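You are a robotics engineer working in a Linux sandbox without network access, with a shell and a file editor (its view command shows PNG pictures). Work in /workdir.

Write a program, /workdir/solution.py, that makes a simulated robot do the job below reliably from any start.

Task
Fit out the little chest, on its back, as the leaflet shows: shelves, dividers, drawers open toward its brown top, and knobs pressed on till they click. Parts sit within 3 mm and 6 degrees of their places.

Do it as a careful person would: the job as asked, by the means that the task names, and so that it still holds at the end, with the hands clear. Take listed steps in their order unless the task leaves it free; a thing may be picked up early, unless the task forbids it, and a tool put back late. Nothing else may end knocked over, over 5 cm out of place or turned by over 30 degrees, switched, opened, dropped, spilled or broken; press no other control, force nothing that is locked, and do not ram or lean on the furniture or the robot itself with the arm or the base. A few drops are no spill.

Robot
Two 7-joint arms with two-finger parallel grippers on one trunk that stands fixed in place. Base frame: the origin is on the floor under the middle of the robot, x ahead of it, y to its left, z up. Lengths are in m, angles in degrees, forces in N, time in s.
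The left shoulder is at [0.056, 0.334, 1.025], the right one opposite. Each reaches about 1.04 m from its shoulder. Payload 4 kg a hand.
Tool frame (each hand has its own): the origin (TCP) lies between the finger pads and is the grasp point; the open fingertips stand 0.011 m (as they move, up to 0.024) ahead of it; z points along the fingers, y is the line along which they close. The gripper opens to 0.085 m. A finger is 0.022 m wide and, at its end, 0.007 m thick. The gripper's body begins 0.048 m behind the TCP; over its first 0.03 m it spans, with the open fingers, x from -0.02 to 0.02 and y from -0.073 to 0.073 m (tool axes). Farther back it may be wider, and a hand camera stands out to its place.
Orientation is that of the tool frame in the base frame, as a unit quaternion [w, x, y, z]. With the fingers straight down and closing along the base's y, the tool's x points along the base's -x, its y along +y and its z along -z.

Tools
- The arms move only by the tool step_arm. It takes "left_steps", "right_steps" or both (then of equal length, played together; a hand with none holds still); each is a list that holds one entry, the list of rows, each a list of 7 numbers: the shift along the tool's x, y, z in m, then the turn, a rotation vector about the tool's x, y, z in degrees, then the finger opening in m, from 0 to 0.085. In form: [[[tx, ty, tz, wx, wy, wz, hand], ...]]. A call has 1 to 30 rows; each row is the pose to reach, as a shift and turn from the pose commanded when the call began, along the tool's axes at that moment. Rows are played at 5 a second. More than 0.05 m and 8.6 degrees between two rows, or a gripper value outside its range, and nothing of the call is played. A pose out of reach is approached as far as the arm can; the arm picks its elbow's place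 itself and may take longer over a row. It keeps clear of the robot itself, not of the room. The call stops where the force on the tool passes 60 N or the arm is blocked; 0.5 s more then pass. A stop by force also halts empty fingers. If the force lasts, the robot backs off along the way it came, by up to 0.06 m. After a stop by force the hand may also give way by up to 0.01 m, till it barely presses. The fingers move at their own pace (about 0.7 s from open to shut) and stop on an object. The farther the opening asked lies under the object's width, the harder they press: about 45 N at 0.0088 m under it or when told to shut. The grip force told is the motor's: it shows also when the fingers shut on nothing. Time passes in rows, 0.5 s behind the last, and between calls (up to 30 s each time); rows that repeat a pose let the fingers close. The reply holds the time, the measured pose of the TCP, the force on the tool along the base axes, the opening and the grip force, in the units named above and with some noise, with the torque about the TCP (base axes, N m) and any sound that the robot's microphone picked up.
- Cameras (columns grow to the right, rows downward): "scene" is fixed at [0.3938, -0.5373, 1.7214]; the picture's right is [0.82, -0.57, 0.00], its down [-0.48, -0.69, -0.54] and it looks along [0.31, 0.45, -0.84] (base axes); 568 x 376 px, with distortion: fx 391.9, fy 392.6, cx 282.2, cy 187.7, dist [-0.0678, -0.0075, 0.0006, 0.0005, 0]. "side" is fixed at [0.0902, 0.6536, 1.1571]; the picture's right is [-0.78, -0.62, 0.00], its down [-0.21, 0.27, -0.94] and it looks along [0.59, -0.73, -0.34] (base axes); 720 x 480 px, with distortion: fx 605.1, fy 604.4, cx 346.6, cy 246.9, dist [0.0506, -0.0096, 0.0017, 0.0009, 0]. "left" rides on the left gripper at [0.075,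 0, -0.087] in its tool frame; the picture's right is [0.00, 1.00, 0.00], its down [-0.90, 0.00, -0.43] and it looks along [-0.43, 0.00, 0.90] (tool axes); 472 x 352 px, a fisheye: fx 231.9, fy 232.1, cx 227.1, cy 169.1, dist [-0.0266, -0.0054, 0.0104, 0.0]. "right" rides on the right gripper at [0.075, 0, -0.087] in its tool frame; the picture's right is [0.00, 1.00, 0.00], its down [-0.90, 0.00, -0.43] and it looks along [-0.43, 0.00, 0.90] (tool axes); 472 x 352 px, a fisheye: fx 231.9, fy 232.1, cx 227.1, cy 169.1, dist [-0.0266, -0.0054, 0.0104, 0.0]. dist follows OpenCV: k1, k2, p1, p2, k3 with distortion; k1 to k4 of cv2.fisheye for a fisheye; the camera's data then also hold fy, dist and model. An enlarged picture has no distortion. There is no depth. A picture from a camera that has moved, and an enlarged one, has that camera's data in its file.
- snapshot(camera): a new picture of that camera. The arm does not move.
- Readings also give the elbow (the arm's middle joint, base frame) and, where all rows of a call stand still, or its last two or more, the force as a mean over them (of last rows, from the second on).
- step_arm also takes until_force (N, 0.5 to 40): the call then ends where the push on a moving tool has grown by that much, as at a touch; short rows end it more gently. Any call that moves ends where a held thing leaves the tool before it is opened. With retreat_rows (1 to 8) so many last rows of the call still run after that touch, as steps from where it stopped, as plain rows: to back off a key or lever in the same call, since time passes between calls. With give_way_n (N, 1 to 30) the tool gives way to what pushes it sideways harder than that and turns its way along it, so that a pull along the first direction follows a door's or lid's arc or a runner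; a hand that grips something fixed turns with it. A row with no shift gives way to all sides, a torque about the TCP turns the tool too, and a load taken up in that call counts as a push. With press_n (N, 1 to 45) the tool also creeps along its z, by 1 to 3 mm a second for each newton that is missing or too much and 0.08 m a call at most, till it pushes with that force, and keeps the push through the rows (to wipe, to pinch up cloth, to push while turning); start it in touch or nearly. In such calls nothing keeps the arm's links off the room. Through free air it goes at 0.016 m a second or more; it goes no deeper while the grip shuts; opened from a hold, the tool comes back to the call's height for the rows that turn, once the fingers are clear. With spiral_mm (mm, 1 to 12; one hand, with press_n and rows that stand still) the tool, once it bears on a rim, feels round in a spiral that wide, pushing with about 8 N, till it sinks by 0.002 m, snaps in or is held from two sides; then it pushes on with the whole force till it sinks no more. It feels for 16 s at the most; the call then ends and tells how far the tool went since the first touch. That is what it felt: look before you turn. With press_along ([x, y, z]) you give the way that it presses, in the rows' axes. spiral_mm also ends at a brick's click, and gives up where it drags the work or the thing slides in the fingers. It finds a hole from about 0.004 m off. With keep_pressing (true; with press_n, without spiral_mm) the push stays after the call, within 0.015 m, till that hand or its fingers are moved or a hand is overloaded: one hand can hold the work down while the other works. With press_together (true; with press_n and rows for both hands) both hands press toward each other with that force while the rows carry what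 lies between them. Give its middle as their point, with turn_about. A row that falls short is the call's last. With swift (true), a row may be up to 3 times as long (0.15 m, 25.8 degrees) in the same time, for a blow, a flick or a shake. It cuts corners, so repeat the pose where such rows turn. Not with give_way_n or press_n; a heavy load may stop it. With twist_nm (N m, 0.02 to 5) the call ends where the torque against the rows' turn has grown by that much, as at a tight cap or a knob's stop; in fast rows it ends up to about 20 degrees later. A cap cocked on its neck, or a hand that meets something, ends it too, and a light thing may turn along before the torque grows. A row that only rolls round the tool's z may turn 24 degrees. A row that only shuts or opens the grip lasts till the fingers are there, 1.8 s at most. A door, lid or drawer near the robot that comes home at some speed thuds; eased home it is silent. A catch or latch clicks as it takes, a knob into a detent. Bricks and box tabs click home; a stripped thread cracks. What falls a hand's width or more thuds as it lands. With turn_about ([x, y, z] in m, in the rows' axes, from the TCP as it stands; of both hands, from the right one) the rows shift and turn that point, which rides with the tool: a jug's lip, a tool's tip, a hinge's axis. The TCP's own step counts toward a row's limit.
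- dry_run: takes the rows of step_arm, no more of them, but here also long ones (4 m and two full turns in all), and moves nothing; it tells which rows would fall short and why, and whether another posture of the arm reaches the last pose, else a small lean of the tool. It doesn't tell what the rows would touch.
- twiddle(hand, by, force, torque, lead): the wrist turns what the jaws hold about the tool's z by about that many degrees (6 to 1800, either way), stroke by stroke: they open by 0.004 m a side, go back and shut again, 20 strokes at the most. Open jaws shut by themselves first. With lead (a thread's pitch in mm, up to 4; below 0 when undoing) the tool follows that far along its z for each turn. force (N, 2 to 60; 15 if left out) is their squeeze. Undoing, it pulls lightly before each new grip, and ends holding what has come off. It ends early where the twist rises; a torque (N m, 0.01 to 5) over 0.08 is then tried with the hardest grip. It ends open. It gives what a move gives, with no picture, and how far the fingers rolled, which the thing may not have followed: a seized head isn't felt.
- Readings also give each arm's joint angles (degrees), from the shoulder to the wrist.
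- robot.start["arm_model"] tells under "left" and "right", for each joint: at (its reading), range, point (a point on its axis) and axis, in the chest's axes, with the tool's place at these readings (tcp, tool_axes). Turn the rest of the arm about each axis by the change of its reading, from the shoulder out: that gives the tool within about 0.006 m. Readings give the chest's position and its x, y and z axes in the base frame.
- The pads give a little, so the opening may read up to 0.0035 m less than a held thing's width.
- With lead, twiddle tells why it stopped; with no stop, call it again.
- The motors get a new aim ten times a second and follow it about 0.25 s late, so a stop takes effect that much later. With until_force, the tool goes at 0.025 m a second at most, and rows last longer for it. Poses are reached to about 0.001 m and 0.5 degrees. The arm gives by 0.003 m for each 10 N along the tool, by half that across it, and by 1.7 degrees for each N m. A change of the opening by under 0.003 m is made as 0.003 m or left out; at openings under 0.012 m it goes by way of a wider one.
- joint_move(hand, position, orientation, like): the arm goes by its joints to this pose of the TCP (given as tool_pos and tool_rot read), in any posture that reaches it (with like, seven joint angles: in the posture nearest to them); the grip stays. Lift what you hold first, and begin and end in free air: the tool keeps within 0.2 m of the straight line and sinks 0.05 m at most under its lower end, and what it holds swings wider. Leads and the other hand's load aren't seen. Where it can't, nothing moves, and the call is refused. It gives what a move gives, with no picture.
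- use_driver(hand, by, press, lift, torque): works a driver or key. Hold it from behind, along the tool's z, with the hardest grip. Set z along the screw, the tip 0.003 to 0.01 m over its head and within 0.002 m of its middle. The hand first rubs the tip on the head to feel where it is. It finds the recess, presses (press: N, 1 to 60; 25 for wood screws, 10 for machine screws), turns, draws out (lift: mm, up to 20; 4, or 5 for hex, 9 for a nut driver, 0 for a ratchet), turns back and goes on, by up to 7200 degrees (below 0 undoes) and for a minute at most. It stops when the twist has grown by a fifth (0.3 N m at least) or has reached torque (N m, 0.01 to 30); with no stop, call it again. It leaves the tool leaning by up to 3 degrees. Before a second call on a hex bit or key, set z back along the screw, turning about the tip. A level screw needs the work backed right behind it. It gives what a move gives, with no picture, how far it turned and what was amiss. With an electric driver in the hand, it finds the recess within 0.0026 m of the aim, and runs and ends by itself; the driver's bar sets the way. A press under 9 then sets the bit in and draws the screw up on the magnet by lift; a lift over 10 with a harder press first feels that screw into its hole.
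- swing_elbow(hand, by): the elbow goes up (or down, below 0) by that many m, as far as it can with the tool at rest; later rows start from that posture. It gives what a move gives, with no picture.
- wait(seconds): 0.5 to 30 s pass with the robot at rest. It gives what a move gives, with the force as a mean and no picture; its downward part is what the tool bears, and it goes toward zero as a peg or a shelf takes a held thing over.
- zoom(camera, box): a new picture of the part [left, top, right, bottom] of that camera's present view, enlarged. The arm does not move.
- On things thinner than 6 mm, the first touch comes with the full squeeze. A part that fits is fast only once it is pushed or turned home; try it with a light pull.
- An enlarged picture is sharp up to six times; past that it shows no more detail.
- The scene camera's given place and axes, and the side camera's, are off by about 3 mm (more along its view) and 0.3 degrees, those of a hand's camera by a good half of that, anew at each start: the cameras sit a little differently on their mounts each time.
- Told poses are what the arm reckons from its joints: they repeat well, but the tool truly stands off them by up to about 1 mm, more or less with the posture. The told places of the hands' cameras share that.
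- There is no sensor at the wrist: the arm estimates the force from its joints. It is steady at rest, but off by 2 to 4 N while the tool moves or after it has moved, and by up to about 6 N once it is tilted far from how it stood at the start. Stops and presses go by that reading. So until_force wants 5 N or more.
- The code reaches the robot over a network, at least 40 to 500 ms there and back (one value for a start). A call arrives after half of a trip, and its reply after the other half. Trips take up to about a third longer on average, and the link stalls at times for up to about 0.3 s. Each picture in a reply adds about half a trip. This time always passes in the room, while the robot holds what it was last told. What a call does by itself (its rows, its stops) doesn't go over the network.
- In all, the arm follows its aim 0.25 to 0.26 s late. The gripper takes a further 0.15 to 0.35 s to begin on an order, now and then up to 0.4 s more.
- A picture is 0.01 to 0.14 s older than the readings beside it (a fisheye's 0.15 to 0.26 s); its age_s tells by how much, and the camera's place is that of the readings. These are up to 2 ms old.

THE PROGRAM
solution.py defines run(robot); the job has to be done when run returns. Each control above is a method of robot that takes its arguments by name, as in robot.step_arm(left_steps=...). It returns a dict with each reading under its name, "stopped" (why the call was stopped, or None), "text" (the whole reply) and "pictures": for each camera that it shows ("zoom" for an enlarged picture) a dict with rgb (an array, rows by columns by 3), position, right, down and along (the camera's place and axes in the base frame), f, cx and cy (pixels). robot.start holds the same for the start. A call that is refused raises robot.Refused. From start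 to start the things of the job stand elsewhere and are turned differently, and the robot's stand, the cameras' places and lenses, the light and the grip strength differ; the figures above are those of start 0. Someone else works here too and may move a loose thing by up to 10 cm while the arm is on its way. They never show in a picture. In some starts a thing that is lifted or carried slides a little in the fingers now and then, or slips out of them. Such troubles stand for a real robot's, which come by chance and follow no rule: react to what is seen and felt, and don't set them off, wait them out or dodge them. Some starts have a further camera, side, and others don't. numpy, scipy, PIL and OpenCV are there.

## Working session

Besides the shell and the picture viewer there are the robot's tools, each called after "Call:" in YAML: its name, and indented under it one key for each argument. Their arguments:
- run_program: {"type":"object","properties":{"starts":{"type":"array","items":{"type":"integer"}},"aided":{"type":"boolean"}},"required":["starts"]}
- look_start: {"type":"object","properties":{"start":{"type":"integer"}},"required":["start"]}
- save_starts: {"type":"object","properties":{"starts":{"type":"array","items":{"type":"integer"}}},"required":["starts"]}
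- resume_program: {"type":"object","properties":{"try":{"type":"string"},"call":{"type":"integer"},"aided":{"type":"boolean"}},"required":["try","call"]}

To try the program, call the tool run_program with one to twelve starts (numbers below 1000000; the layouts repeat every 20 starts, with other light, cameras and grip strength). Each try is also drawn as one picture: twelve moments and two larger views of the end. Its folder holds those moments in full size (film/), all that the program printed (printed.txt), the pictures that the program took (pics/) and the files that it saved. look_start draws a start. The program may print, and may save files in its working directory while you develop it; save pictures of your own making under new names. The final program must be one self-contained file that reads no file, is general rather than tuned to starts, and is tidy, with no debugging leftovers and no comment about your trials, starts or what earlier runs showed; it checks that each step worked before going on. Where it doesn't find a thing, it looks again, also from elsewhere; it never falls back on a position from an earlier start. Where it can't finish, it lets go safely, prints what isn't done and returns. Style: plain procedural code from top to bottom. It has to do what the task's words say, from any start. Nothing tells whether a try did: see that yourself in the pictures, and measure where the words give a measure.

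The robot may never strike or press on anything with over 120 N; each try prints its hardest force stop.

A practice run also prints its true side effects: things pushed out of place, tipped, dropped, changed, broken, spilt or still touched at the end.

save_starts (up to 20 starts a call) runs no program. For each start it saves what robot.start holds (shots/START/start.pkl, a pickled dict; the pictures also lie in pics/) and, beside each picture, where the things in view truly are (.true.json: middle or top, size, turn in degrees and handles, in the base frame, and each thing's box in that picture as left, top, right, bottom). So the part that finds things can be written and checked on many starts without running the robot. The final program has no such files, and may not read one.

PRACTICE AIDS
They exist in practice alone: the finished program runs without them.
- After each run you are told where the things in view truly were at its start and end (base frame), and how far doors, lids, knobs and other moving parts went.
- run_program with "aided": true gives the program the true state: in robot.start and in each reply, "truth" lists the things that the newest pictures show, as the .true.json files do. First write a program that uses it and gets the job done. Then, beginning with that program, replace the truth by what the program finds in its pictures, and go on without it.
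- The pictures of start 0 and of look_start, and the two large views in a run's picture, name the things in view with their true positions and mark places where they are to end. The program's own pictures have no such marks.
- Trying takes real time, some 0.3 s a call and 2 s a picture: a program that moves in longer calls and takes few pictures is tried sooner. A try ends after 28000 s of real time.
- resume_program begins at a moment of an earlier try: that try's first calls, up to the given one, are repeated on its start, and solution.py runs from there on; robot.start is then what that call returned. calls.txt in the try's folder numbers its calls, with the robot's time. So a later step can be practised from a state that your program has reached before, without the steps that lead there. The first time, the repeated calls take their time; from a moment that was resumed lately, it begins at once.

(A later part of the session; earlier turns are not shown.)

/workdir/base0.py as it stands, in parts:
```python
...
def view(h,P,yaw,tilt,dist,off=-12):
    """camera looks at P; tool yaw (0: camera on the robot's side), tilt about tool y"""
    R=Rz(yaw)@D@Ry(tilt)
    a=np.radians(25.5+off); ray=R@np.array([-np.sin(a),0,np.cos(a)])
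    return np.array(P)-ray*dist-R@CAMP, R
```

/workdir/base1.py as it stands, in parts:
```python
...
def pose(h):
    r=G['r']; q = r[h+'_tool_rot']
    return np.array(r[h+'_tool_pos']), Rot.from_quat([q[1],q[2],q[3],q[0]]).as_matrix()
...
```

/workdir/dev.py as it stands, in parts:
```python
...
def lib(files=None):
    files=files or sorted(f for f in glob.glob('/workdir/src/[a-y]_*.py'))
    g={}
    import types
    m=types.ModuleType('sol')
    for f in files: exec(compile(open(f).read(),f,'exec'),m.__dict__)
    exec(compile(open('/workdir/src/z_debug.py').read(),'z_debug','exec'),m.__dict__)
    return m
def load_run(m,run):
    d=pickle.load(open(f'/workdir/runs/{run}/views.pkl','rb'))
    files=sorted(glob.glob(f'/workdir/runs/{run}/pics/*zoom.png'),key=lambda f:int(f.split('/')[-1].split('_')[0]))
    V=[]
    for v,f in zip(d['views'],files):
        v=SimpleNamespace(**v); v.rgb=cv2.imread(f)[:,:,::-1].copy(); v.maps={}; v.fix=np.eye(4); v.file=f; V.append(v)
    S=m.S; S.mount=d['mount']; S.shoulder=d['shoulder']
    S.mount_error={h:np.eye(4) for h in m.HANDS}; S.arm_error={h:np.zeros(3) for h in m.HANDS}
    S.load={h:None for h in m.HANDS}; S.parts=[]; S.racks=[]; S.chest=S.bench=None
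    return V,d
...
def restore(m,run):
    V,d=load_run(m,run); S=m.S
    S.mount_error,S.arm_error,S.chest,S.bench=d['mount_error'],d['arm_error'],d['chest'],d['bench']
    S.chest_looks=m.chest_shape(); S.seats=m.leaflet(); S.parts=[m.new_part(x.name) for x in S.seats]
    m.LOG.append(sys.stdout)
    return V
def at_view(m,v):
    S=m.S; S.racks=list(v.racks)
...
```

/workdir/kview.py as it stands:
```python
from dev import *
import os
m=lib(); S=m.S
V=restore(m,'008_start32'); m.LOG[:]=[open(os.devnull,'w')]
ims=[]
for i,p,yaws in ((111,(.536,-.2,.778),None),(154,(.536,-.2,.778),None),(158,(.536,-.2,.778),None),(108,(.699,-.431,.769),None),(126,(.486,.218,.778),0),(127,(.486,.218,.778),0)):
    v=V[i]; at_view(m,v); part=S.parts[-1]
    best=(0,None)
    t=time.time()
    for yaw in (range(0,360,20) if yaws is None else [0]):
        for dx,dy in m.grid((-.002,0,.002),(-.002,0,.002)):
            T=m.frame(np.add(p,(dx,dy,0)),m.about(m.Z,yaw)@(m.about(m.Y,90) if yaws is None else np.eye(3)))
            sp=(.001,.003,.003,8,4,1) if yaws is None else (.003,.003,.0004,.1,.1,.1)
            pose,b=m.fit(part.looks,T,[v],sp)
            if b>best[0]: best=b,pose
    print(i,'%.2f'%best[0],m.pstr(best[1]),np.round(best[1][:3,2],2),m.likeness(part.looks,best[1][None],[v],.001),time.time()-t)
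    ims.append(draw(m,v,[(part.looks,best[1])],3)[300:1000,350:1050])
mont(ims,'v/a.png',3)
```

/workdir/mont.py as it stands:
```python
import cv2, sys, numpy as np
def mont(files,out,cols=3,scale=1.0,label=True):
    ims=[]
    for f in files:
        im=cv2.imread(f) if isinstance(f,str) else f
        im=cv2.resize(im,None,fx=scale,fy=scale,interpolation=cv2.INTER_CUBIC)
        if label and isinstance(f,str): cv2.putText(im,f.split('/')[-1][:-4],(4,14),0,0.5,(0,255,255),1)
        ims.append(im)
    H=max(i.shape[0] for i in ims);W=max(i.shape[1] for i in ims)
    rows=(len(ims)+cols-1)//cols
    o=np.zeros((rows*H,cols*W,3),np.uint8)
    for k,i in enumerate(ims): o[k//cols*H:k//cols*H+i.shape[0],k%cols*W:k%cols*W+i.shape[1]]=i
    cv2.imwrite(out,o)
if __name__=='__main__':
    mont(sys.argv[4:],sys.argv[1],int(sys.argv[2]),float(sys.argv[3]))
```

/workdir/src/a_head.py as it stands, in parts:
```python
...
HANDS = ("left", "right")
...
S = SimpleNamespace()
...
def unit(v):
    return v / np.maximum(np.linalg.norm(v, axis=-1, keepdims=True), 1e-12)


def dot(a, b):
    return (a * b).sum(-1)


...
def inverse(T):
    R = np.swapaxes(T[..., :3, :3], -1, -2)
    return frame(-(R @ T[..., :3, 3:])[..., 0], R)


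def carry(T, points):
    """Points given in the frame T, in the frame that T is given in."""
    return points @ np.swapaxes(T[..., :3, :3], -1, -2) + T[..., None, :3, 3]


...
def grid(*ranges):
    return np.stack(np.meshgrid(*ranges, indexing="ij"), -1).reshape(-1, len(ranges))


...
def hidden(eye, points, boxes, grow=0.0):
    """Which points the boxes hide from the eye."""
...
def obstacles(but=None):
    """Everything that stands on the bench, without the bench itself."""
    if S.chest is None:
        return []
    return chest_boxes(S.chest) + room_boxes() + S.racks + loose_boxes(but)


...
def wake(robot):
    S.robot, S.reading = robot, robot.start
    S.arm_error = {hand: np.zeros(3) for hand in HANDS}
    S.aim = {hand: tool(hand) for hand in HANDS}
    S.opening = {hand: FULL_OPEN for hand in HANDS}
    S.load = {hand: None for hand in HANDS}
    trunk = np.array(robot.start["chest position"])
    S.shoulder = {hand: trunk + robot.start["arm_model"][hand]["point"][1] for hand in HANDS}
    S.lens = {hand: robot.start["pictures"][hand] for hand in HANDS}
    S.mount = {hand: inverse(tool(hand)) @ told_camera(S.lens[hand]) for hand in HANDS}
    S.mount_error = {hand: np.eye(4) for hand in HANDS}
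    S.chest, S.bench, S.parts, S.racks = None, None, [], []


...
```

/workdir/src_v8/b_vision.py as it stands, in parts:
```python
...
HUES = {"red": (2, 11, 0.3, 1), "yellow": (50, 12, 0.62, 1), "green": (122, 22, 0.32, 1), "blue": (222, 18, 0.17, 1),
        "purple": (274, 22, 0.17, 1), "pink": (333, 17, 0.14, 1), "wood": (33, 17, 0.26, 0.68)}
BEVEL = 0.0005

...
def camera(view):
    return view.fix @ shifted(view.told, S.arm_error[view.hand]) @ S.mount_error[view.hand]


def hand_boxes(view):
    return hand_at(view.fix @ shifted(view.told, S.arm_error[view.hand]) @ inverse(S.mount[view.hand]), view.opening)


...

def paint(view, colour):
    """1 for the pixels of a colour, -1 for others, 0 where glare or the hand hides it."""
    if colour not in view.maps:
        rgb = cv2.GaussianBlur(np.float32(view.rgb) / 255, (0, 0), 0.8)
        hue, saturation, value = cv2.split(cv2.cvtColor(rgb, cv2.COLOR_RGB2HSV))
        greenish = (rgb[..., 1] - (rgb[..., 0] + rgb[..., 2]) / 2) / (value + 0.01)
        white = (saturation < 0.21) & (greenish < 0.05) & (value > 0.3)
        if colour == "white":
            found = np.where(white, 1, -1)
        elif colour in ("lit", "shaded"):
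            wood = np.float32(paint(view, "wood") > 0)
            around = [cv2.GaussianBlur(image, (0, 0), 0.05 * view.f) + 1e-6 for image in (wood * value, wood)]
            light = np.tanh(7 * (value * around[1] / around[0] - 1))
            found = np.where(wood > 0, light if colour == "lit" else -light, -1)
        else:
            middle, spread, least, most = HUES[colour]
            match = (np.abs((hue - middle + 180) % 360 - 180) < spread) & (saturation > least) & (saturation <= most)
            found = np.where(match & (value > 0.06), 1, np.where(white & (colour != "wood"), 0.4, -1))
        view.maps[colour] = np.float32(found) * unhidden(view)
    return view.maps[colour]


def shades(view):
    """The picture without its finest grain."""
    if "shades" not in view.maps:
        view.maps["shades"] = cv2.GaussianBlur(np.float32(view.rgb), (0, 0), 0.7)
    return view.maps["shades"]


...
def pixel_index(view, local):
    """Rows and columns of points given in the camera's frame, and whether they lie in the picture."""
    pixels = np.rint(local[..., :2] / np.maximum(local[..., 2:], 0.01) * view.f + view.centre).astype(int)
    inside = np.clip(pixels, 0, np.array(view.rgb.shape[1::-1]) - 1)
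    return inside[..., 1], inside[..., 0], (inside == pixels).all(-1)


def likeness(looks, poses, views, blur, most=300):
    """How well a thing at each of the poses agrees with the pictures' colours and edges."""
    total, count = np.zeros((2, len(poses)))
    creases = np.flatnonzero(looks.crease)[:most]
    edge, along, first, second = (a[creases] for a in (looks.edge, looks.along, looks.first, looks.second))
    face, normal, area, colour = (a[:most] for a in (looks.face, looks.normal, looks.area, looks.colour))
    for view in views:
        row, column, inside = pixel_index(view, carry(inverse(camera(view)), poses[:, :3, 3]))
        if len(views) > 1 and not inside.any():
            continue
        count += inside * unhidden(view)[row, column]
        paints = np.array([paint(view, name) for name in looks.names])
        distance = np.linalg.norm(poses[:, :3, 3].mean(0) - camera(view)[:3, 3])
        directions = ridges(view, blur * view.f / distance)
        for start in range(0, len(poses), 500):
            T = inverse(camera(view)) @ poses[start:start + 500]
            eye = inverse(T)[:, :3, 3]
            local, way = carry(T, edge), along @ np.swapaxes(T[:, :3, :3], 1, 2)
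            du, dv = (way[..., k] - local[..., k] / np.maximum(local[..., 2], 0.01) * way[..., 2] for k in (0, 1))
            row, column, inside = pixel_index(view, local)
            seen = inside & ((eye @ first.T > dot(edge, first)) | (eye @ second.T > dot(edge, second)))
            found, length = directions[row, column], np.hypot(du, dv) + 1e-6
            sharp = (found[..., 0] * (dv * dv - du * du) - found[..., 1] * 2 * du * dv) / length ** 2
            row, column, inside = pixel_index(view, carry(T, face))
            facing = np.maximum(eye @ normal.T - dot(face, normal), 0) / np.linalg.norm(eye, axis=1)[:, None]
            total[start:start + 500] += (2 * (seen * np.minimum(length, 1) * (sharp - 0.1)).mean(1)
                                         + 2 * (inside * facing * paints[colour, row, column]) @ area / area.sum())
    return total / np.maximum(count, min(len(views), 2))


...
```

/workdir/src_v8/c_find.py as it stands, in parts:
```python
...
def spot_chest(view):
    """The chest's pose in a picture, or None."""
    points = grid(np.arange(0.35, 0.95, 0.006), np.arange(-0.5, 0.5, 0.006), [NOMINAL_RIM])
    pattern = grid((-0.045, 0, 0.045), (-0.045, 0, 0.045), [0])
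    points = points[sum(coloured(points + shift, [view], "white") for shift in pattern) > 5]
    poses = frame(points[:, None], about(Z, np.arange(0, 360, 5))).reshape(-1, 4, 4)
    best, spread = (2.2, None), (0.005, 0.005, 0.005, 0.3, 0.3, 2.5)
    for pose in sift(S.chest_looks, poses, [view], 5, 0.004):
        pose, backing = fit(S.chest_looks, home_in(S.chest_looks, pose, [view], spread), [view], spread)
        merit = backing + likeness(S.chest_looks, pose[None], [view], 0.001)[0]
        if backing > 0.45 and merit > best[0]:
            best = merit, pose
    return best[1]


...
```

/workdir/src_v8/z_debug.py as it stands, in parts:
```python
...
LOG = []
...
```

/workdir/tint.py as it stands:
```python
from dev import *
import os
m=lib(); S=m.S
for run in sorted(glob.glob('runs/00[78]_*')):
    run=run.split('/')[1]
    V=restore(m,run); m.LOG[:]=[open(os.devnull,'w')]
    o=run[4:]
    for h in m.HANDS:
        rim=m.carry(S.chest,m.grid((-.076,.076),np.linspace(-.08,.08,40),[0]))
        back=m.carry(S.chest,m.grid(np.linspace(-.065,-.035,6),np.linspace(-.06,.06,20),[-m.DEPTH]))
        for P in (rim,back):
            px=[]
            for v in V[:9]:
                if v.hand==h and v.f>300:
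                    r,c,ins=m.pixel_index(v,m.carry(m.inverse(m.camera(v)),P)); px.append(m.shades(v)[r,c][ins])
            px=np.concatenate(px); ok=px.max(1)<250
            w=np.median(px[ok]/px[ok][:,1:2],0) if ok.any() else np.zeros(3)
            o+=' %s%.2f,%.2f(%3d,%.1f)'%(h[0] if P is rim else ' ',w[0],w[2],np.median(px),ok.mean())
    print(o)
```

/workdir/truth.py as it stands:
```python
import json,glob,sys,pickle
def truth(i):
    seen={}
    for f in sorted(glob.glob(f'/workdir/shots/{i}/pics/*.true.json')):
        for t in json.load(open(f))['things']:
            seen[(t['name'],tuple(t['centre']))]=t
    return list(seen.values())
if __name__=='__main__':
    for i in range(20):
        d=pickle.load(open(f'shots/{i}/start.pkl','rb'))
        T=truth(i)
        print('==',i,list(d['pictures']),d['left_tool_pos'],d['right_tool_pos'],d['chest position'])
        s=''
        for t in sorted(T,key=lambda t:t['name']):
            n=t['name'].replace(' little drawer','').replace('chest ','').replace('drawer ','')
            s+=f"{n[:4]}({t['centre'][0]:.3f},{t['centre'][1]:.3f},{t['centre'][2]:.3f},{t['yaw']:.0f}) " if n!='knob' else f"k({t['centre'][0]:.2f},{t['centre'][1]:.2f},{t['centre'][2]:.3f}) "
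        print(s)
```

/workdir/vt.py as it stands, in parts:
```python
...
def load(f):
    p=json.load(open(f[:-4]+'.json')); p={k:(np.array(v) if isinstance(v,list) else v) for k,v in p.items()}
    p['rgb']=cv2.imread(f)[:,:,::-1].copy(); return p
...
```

View /workdir/start0/pics/000_scene.png

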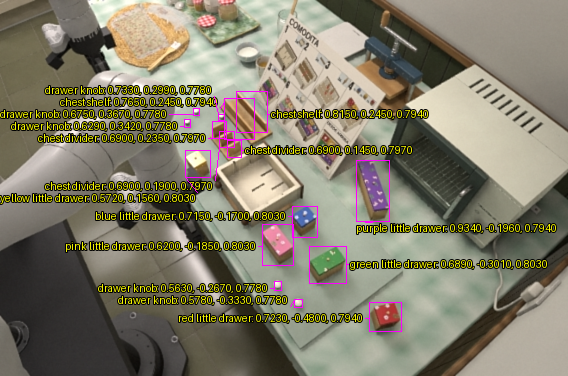

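```bash
cd /workdir && python3 dev.py 008_start32 108 111 113 126 127 128 129 133 154 && ls runs/008_start32 && cat runs/008_start32/printed.txt | tail -20
```

```text
calls.txt
film
film.png
log.txt
pics
printed.txt
solution.py
views.pkl
solution.py:1646: UserWarning: Gimbal lock detected. Setting third angle to zero since it is not possible to uniquely determine all angles.
  log_job(part, job)  #DBG
Not done: knob, knob
```

View /workdir/v/a.png

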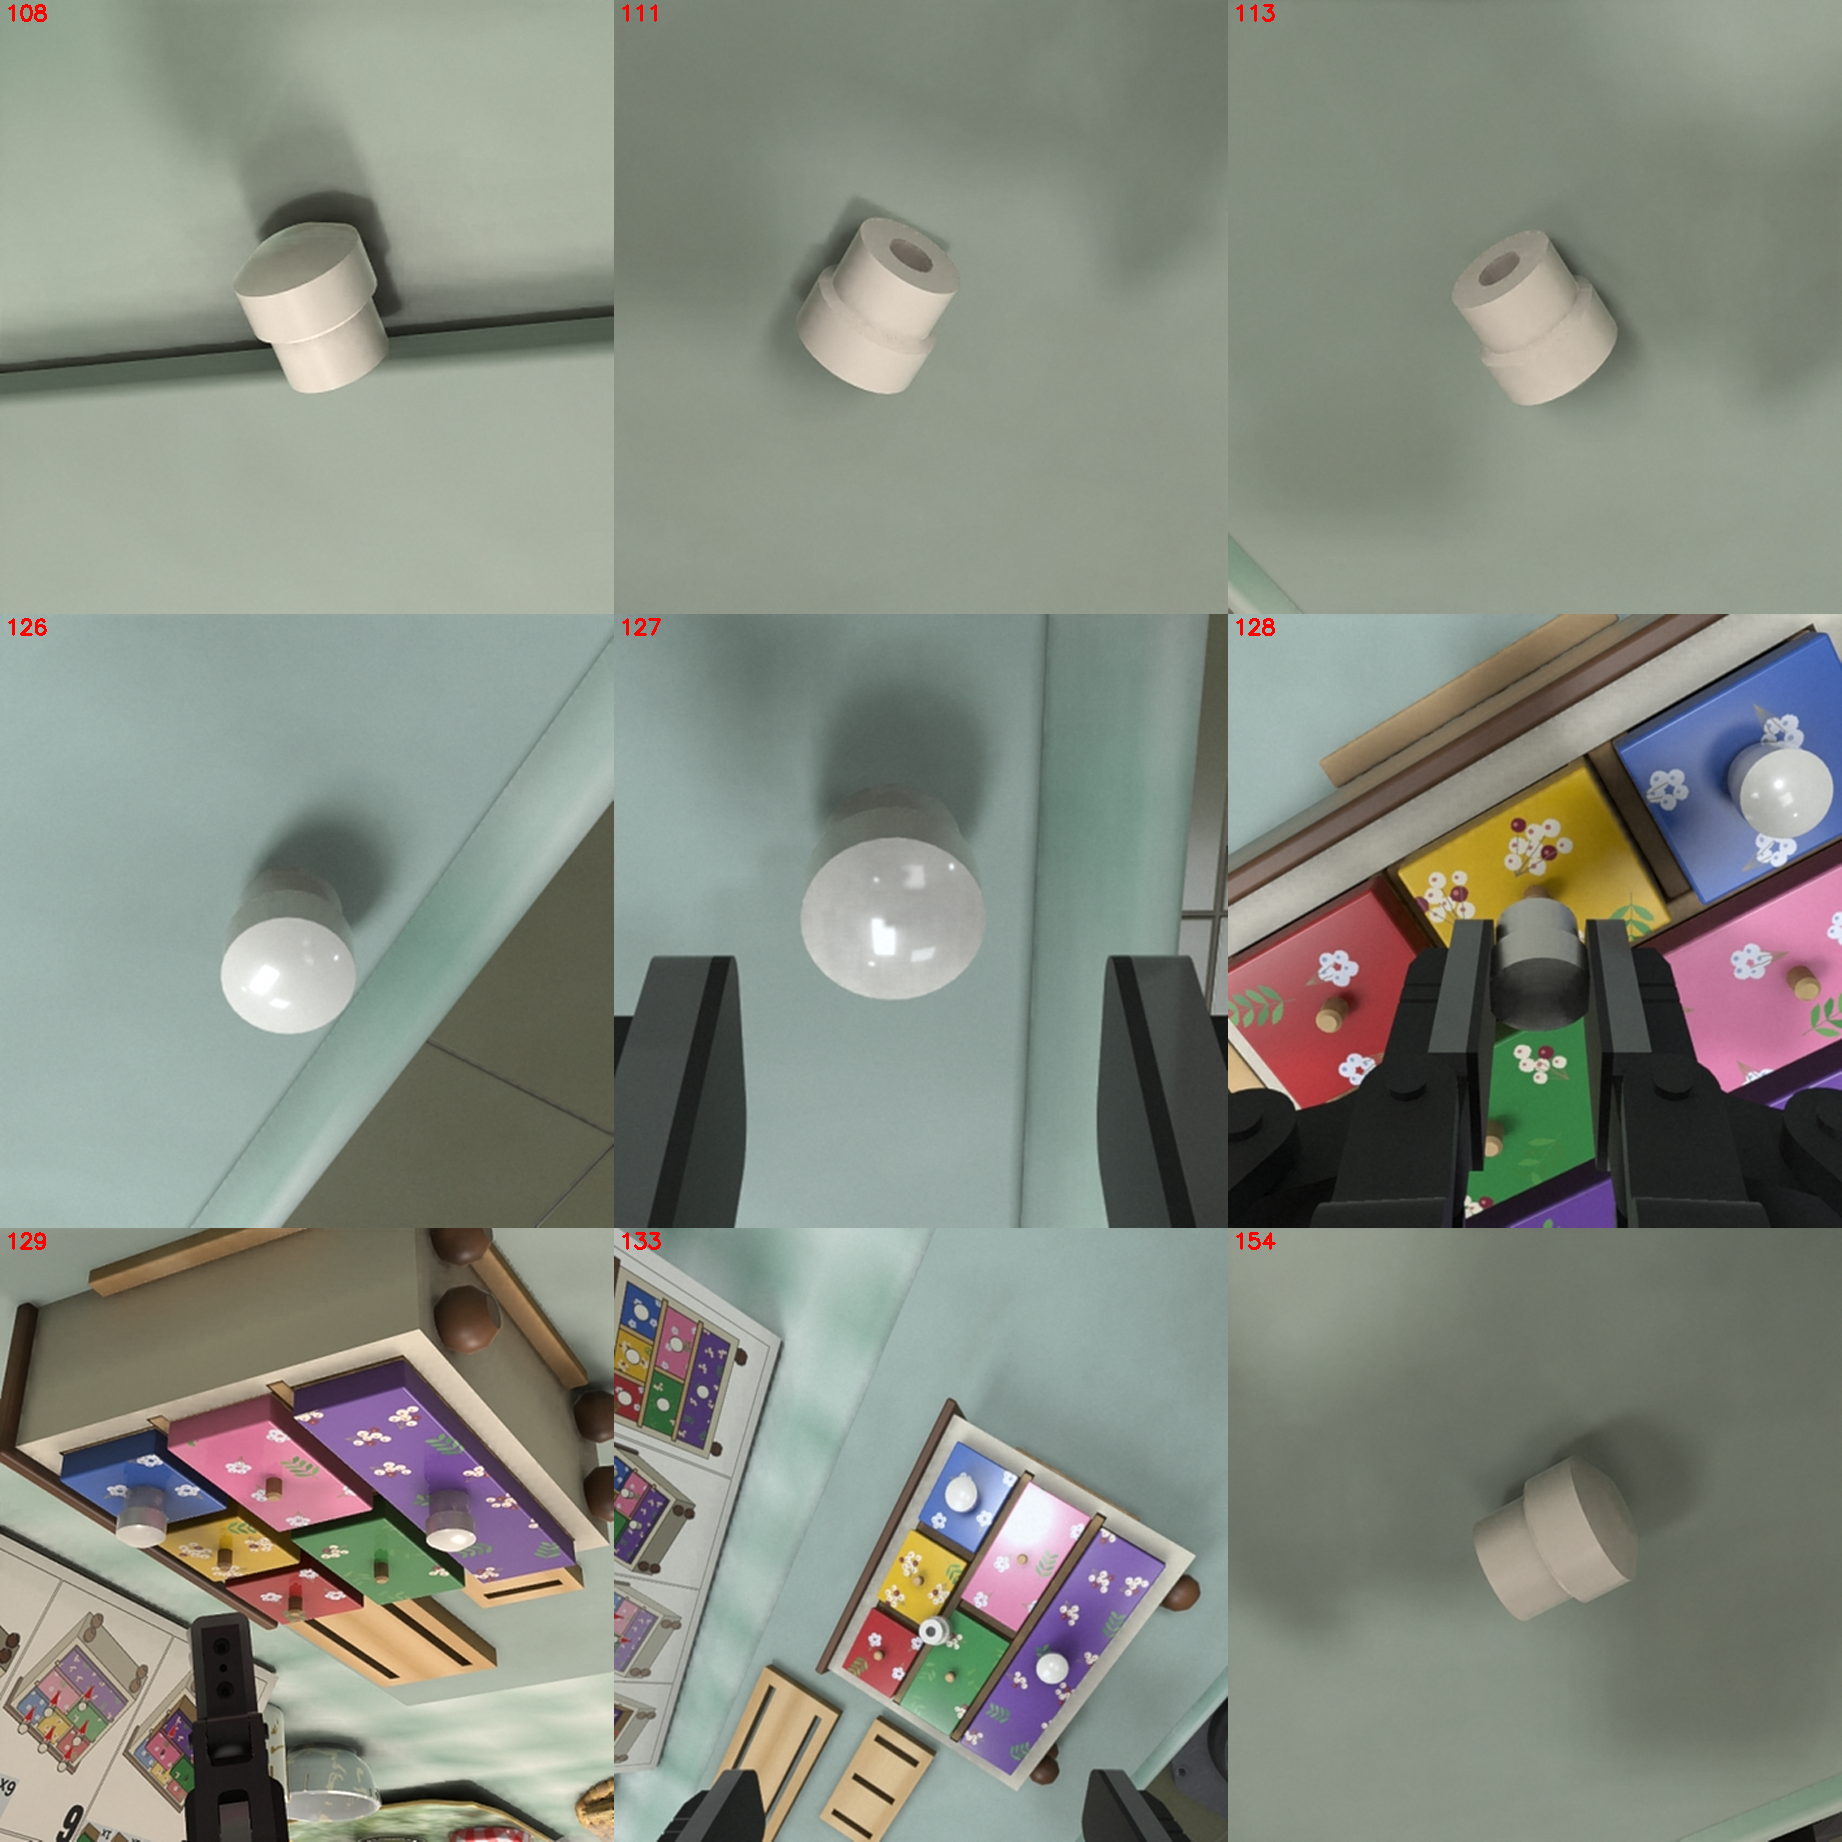

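```bash
cd /workdir && python3 tint.py 2>&1 | tail -20; grep -h LOST runs/*/log.txt; grep -c . runs/008_start21/log.txt; python3 kview.py
```

```text
start0 l1.04,0.90(247,0.2)  1.05,0.88(191,0.9) r1.03,0.90(216,1.0)  1.04,0.89(165,1.0)
start13 l1.05,0.89(223,0.8)  1.06,0.88(173,1.0) r1.05,0.90(201,1.0)  1.06,0.89(153,1.0)
start16 l1.06,0.90(214,1.0)  1.07,0.90(164,1.0) r1.04,0.91(188,1.0)  1.05,0.90(138,1.0)
start6 l1.02,0.92(242,0.5)  1.07,0.86(186,1.0) r1.06,0.87(253,0.1)  1.08,0.87(202,0.8)
start21 l1.02,0.96(222,1.0)  1.03,0.95(174,1.0) r1.01,0.94(214,0.9)  1.02,0.93(166,1.0)
start22 l1.04,0.92(235,0.7)  1.07,0.90(179,1.0) r1.07,0.88(235,0.5)  1.09,0.87(180,1.0)
start23 l1.03,0.93(210,1.0)  1.04,0.91(154,1.0) r1.04,0.92(199,1.0)  1.05,0.91(147,1.0)
start24 l0.99,0.94(222,1.0)  0.99,0.92(199,1.0) r1.00,0.92(218,1.0)  0.99,0.91(162,1.0)
start25 l1.03,0.90(192,1.0)  1.04,0.90(152,1.0) r1.03,0.90(191,1.0)  1.03,0.90(145,1.0)
start26 l0.99,0.94(194,1.0)  0.99,0.94(142,1.0) r0.94,1.01(226,0.9)  0.94,1.01(170,1.0)
start27 l1.01,0.95(253,0.2)  1.02,0.93(211,0.9) r1.05,0.91(232,0.6)  1.06,0.90(176,1.0)
start28 l1.03,0.93(244,0.6)  1.06,0.90(189,1.0) r1.06,0.87(250,0.2)  1.07,0.87(196,0.9)
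start29 l1.04,0.90(198,1.0)  1.06,0.90(153,1.0) r1.07,0.89(213,1.0)  1.08,0.88(162,1.0)
start32 l1.00,0.94(212,1.0)  1.01,0.93(166,1.0) r1.07,0.88(217,0.6)  1.08,0.87(167,1.0)
start33 l1.01,0.91(222,1.0)  1.01,0.90(173,1.0) r1.04,0.90(231,0.4)  1.04,0.90(180,1.0)
start36 l1.04,0.90(219,1.0)  1.05,0.88(169,1.0) r1.05,0.88(229,0.4)  1.05,0.88(174,1.0)
[212  367.3 c 68.5] LOST blue [671.1 -61.7 790.7] [0. 0. 0.]
[298  521.3 c 80.4] LOST pink [630.    7.7 790.7] [0. 0. 0.]
725
111 0.72 [ 536.8 -200.3  779.6] [174.2  89.7  84.9] [ 0.01 -1.   -0.01] [0.71333843] 1.9816830158233643
154 0.61 [ 539.  -201.9  779.9] [-164.8   89.8  106.2] [ 0.02 -1.   -0.  ] [0.67494456] 1.9857118129730225
158 0.74 [ 536.1 -199.1  779.6] [177.4  89.6 106. ] [ 0.32 -0.95 -0.01] [0.80587899] 2.0148138999938965
108 0.78 [ 698.2 -431.9  771. ] [177.3  89.4  95.1] [ 0.14 -0.99 -0.01] [0.66762278] 2.043729782104492
126 0.70 [485.9 218.2 778.3] [-0.  0. -0.] [0. 0. 1.] [0.70738072] 0.16551804542541504
127 0.65 [486.1 217.7 778.3] [-0.  0. -0.] [0. 0. 1.] [0.67522262] 0.17632389068603516
```

```bash
cd /workdir && cat > tint2.py <<'E'
from dev import *
import os
m=lib(); S=m.S
for run in sorted(glob.glob('runs/00[78]_*')):
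    run=run.split('/')[1]
    V=restore(m,run); m.LOG[:]=[open(os.devnull,'w')]
    v=V[0]; px=np.float32(cv2.GaussianBlur(v.rgb,(0,0),1.5)).reshape(-1,3)
    ok=(px.max(1)<250)&(px.min(1)>0.7*px.max(1))&(px.max(1)>60)
    px=px[ok]; g=(px[:,1]-(px[:,0]+px[:,2])/2)/px.max(1)
    sel=px[(g<np.percentile(g,20))&(g>np.percentile(g,4))]
    back=m.carry(S.chest,m.grid(np.linspace(-.065,-.035,6),np.linspace(-.06,.06,20),[-m.DEPTH]))
    r,c,ins=m.pixel_index(v,m.carry(m.inverse(m.camera(v)),back)); b=m.shades(v)[r,c][ins]
    print(run,np.round(np.percentile(g,[5,10,20,30,50,70,90]),3),np.round(np.median(sel/sel[:,1:2],0),2),np.round(np.median(b/b[:,1:2],0),2))
E
python3 tint2.py
```

```text
007_start0 [0.    0.018 0.03  0.049 0.074 0.083 0.101] [1.03 1.   0.93] [1.04 1.   0.89]
007_start13 [0.007 0.016 0.024 0.031 0.07  0.078 0.091] [1.04 1.   0.92] [1.06 1.   0.88]
007_start16 [-0.015  0.     0.008  0.017  0.051  0.061  0.074] [1.05 1.   0.94] [1.07 1.   0.89]
007_start6 [0.    0.014 0.024 0.037 0.071 0.077 0.092] [1.03 1.   0.93] [1.05 1.   0.89]
008_start21 [-0.019 -0.002  0.009  0.025  0.051  0.058  0.08 ] [1.01 1.   0.98] [1.02 1.   0.96]
008_start22 [-0.012  0.004  0.015  0.035  0.06   0.066  0.087] [1.04 1.   0.94] [1.06 1.   0.91]
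008_start23 [-0.007  0.01   0.019  0.026  0.061  0.069  0.082] [1.02 1.   0.95] [1.03 1.   0.92]
008_start24 [0.018 0.029 0.04  0.057 0.084 0.092 0.12 ] [0.97 1.   0.96] [0.99 1.   0.93]
008_start25 [0.01  0.023 0.036 0.062 0.078 0.087 0.106] [1.02 1.   0.93] [1.03 1.   0.9 ]
008_start26 [0.    0.016 0.027 0.036 0.068 0.079 0.094] [0.98 1.   0.98] [1.   1.   0.94]
008_start27 [-0.004  0.008  0.025  0.049  0.064  0.075  0.102] [0.99 1.   0.98] [1.   1.   0.98]
008_start28 [-0.008  0.     0.01   0.031  0.057  0.065  0.088] [1.03 1.   0.96] [1.04 1.   0.93]
008_start29 [0.    0.014 0.026 0.044 0.066 0.074 0.092] [1.04 1.   0.93] [1.05 1.   0.9 ]
008_start32 [0.007 0.021 0.032 0.055 0.073 0.08  0.104] [0.99 1.   0.96] [1.01 1.   0.93]
008_start33 [0.019 0.03  0.038 0.046 0.082 0.089 0.103] [1.   1.   0.94] [1.01 1.   0.9 ]
008_start36 [0.011 0.022 0.03  0.037 0.075 0.082 0.094] [1.03 1.   0.92] [1.04 1.   0.89]
```

```bash
cd /workdir && cat > tint2.py <<'E'
from dev import *
import os
m=lib(); S=m.S; D=[]
for run in sorted(glob.glob('runs/00[78]_*')):
    run=run.split('/')[1]
    V=restore(m,run); m.LOG[:]=[open(os.devnull,'w')]
    d=[]
    for v in [V[i] for i in (0,1,3,5,7)]:
        px=np.float32(cv2.GaussianBlur(v.rgb,(0,0),1.5)).reshape(-1,3)
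        ok=(px.max(1)<250)&(px.min(1)>0.7*px.max(1))&(px.max(1)>60)
        px=px[ok]; g=(px[:,1]-(px[:,0]+px[:,2])/2)/px.max(1)
        sel=px[(g<np.percentile(g,20))&(g>np.percentile(g,4))]
        back=m.carry(S.chest,m.grid(np.linspace(-.065,-.035,6),np.linspace(-.06,.06,20),[-m.DEPTH]))
        r,c,ins=m.pixel_index(v,m.carry(m.inverse(m.camera(v)),back)); b=m.shades(v)[r,c][ins]
        d.append((np.median(sel/sel[:,1:2],0)/np.median(b/b[:,1:2],0))[::2])
    D.append(d)
print(np.round(np.mean(D,0),3),np.round(np.std(D,0),3))
E
python3 tint2.py
```

```text
[[0.988 1.035]
 [0.995 1.014]
 [0.994 1.011]
 [0.996 1.006]
 [0.994 1.018]] [[0.004 0.011]
 [0.007 0.01 ]
 [0.007 0.009]
 [0.003 0.003]
 [0.009 0.01 ]]
```

```bash
cd /workdir && python3 - <<'E'
import re
p='src/b_vision.py'; s=open(p).read()
s=s.replace('''def paint(view, colour):
    """1 for the pixels of a colour, -1 for others, 0 where glare or the hand hides it."""
    if colour not in view.maps:
        rgb = cv2.GaussianBlur(np.float32(view.rgb) / 255, (0, 0), 0.8)
''','''def balance(view):
    """Take the colour cast of a hand's camera from a picture of the cream chest on its green mat."""
    pixels = shades(view).reshape(-1, 3)
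    pixels = pixels[(pixels.max(1) < 250) & (pixels.max(1) > 60) & (pixels.min(1) > 0.7 * pixels.max(1))]
    if len(pixels) > 1000:
        tints = pixels / pixels[:, 1:2]
        cream = np.median(tints[np.argsort(-tints.sum(1))[len(tints) // 25:len(tints) // 5]], 0)
        gain = np.clip(CREAM / cream, 0.88, 1.12)
        S.gain[view.hand] = gain / gain.min()


def paint(view, colour):
    """1 for the pixels of a colour, -1 for others, 0 where glare or the hand hides it."""
    if colour not in view.maps:
        rgb = np.float32(np.minimum(shades(view) * S.gain[view.hand] / 255, 1))
''')
s=s.replace("BEVEL = 0.0005","CREAM, BEVEL = np.array([1.04, 1.0, 0.915]), 0.0005")
open(p,'w').write(s)
p='src/a_head.py'; s=open(p).read()
s=s.replace('''    S.mount_error = {hand: np.eye(4) for hand in HANDS}
''','''    S.mount_error = {hand: np.eye(4) for hand in HANDS}
    S.gain = {hand: np.ones(3) for hand in HANDS}
''')
open(p,'w').write(s)
p='src/c_find.py'; s=open(p).read()
s=s.replace('''    """The chest's pose in a picture, or None."""
''','''    """The chest's pose in a picture, or None."""
    balance(view)
''')
s=s.replace('''    for view in views:
        spread = (0.003, 0.003, 0.003, 0.4, 0.4, 0.5)
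''','''    for view in views:
        balance(view)
        spread = (0.003, 0.003, 0.003, 0.4, 0.4, 0.5)
''')
open(p,'w').write(s)
p='dev.py'; s=open(p).read()
s=s.replace("    S.load={h:None for h in m.HANDS}; S.parts=[]","    S.gain={h:np.ones(3) for h in m.HANDS}\n    S.load={h:None for h in m.HANDS}; S.parts=[]")
s=s.replace("    m.LOG.append(sys.stdout)\n","    m.LOG.append(sys.stdout)\n    for i in (3,7): m.balance(V[i])\n")
open(p,'w').write(s)
E
cat > huestat.py <<'E'
from dev import *
import os
m=lib(); S=m.S
D={}
def hsv(v):
    return cv2.cvtColor(np.float32(np.minimum(m.shades(v)*S.gain[v.hand]/255,1)),cv2.COLOR_RGB2HSV)
for run in sorted(glob.glob('runs/00[78]_*')):
    run=run.split('/')[1]
    V=restore(m,run); m.LOG[:]=[open(os.devnull,'w')]
    for v,w in zip(V[9:],V[10:]):
        if v.f<400: continue
        at_view(m,w); H=hsv(v); eye=m.camera(v)[:3,3]
        for p,old in zip(S.parts,v.parts):
            if p.pose is None or p.placed or old[1] is None or np.allclose(old[1],p.pose) or any(v.load.values()) or any(w.load.values()): continue
            L=p.looks; P=m.carry(p.pose,L.face); N=L.normal@p.pose[:3,:3].T
            r,c,ins=m.pixel_index(v,m.carry(m.inverse(m.camera(v)),P))
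            ins&=(m.dot(m.unit(eye-P),N)>.35)&~m.hidden(eye,P,m.hand_boxes(v)+m.obstacles(p),.002)
            for k,name in enumerate(L.names):
                sel=ins&(L.colour==k)
                if sel.sum()>8: D.setdefault(name if p.kind!='board' else 'b'+name,[]).append(H[r,c][sel])
        P=m.carry(S.bench,m.grid(np.arange(-.15,.16,.01),np.arange(-.4,.4,.01),[m.MAT_Z]))
        r,c,ins=m.pixel_index(v,m.carry(m.inverse(m.camera(v)),P)); ins&=~m.hidden(eye,P,m.hand_boxes(v)+m.obstacles(),.01)
        if ins.sum()>8: D.setdefault('mat',[]).append(H[r,c][ins])
        P=m.carry(S.bench,m.grid(np.arange(-.15,.3,.01),np.arange(-.55,-.44,.01),[m.TABLE_Z]))
        r,c,ins=m.pixel_index(v,m.carry(m.inverse(m.camera(v)),P)); ins&=~m.hidden(eye,P,m.hand_boxes(v)+m.obstacles(),.01)
        if ins.sum()>8: D.setdefault('cloth',[]).append(H[r,c][ins])
for k,l in D.items():
    a=np.concatenate(l); mid=m.HUES.get(k,(120 if k in('mat','cloth') else 33,))[0]
    h=(a[:,0]-mid+180)%360-180+mid; q=[3,10,25,50,75,90,97]
    print('%8s'%k,len(l),'h',np.round(np.percentile(h,q)),'s',np.round(np.percentile(a[:,1],q),2),'v',np.round(np.percentile(a[:,2],[3,50,97]),2))
E
python3 huestat.py
```

```text
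    blit 88 h [33. 34. 34. 35. 36. 39. 45.] s [0.28 0.31 0.35 0.39 0.43 0.45 0.48] v [0.66 0.83 1.  ]
 bshaded 88 h [30. 31. 31. 33. 35. 38. 40.] s [0.41 0.44 0.5  0.54 0.57 0.6  0.62] v [0.27 0.45 0.66]
     mat 1229 h [ 23. 101. 123. 134. 140. 145. 151.] s [0.07 0.07 0.08 0.08 0.09 0.1  0.47] v [0.41 0.68 0.91]
     red 19 h [-77.  -2.  -1.  -0.   1.   3.  36.] s [0.07 0.46 0.64 0.68 0.7  0.72 0.73] v [0.33 0.64 0.9 ]
    wood 117 h [30. 32. 33. 36. 37. 39. 41.] s [0.39 0.4  0.42 0.46 0.5  0.56 0.61] v [0.14 0.4  0.75]
   cloth 62 h [ 36. 109. 120. 128. 134. 138. 141.] s [0.06 0.07 0.08 0.09 0.11 0.13 0.52] v [0.33 0.68 0.84]
  yellow 25 h [24. 40. 44. 45. 46. 48. 56.] s [0.19 0.34 0.7  0.78 0.81 0.84 0.87] v [0.5  0.77 1.  ]
    blue 18 h [180. 220. 221. 222. 222. 225. 389.] s [0.02 0.09 0.53 0.6  0.62 0.62 0.64] v [0.32 0.74 1.  ]
   green 14 h [ 41. 118. 125. 126. 127. 129. 130.] s [0.24 0.43 0.48 0.5  0.52 0.53 0.54] v [0.3  0.55 0.81]
    pink 44 h [180. 315. 333. 337. 341. 350. 395.] s [0.   0.08 0.32 0.4  0.43 0.44 0.49] v [0.48 0.89 1.  ]
  purple 19 h [185. 265. 267. 268. 269. 280. 343.] s [0.06 0.14 0.36 0.46 0.51 0.52 0.54] v [0.31 0.68 0.98]
   white 67 h [-59.  20.  37.  41.  60.  75.  86.] s [0.01 0.04 0.06 0.07 0.1  0.13 0.21] v [0.33 0.76 1.  ]
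```

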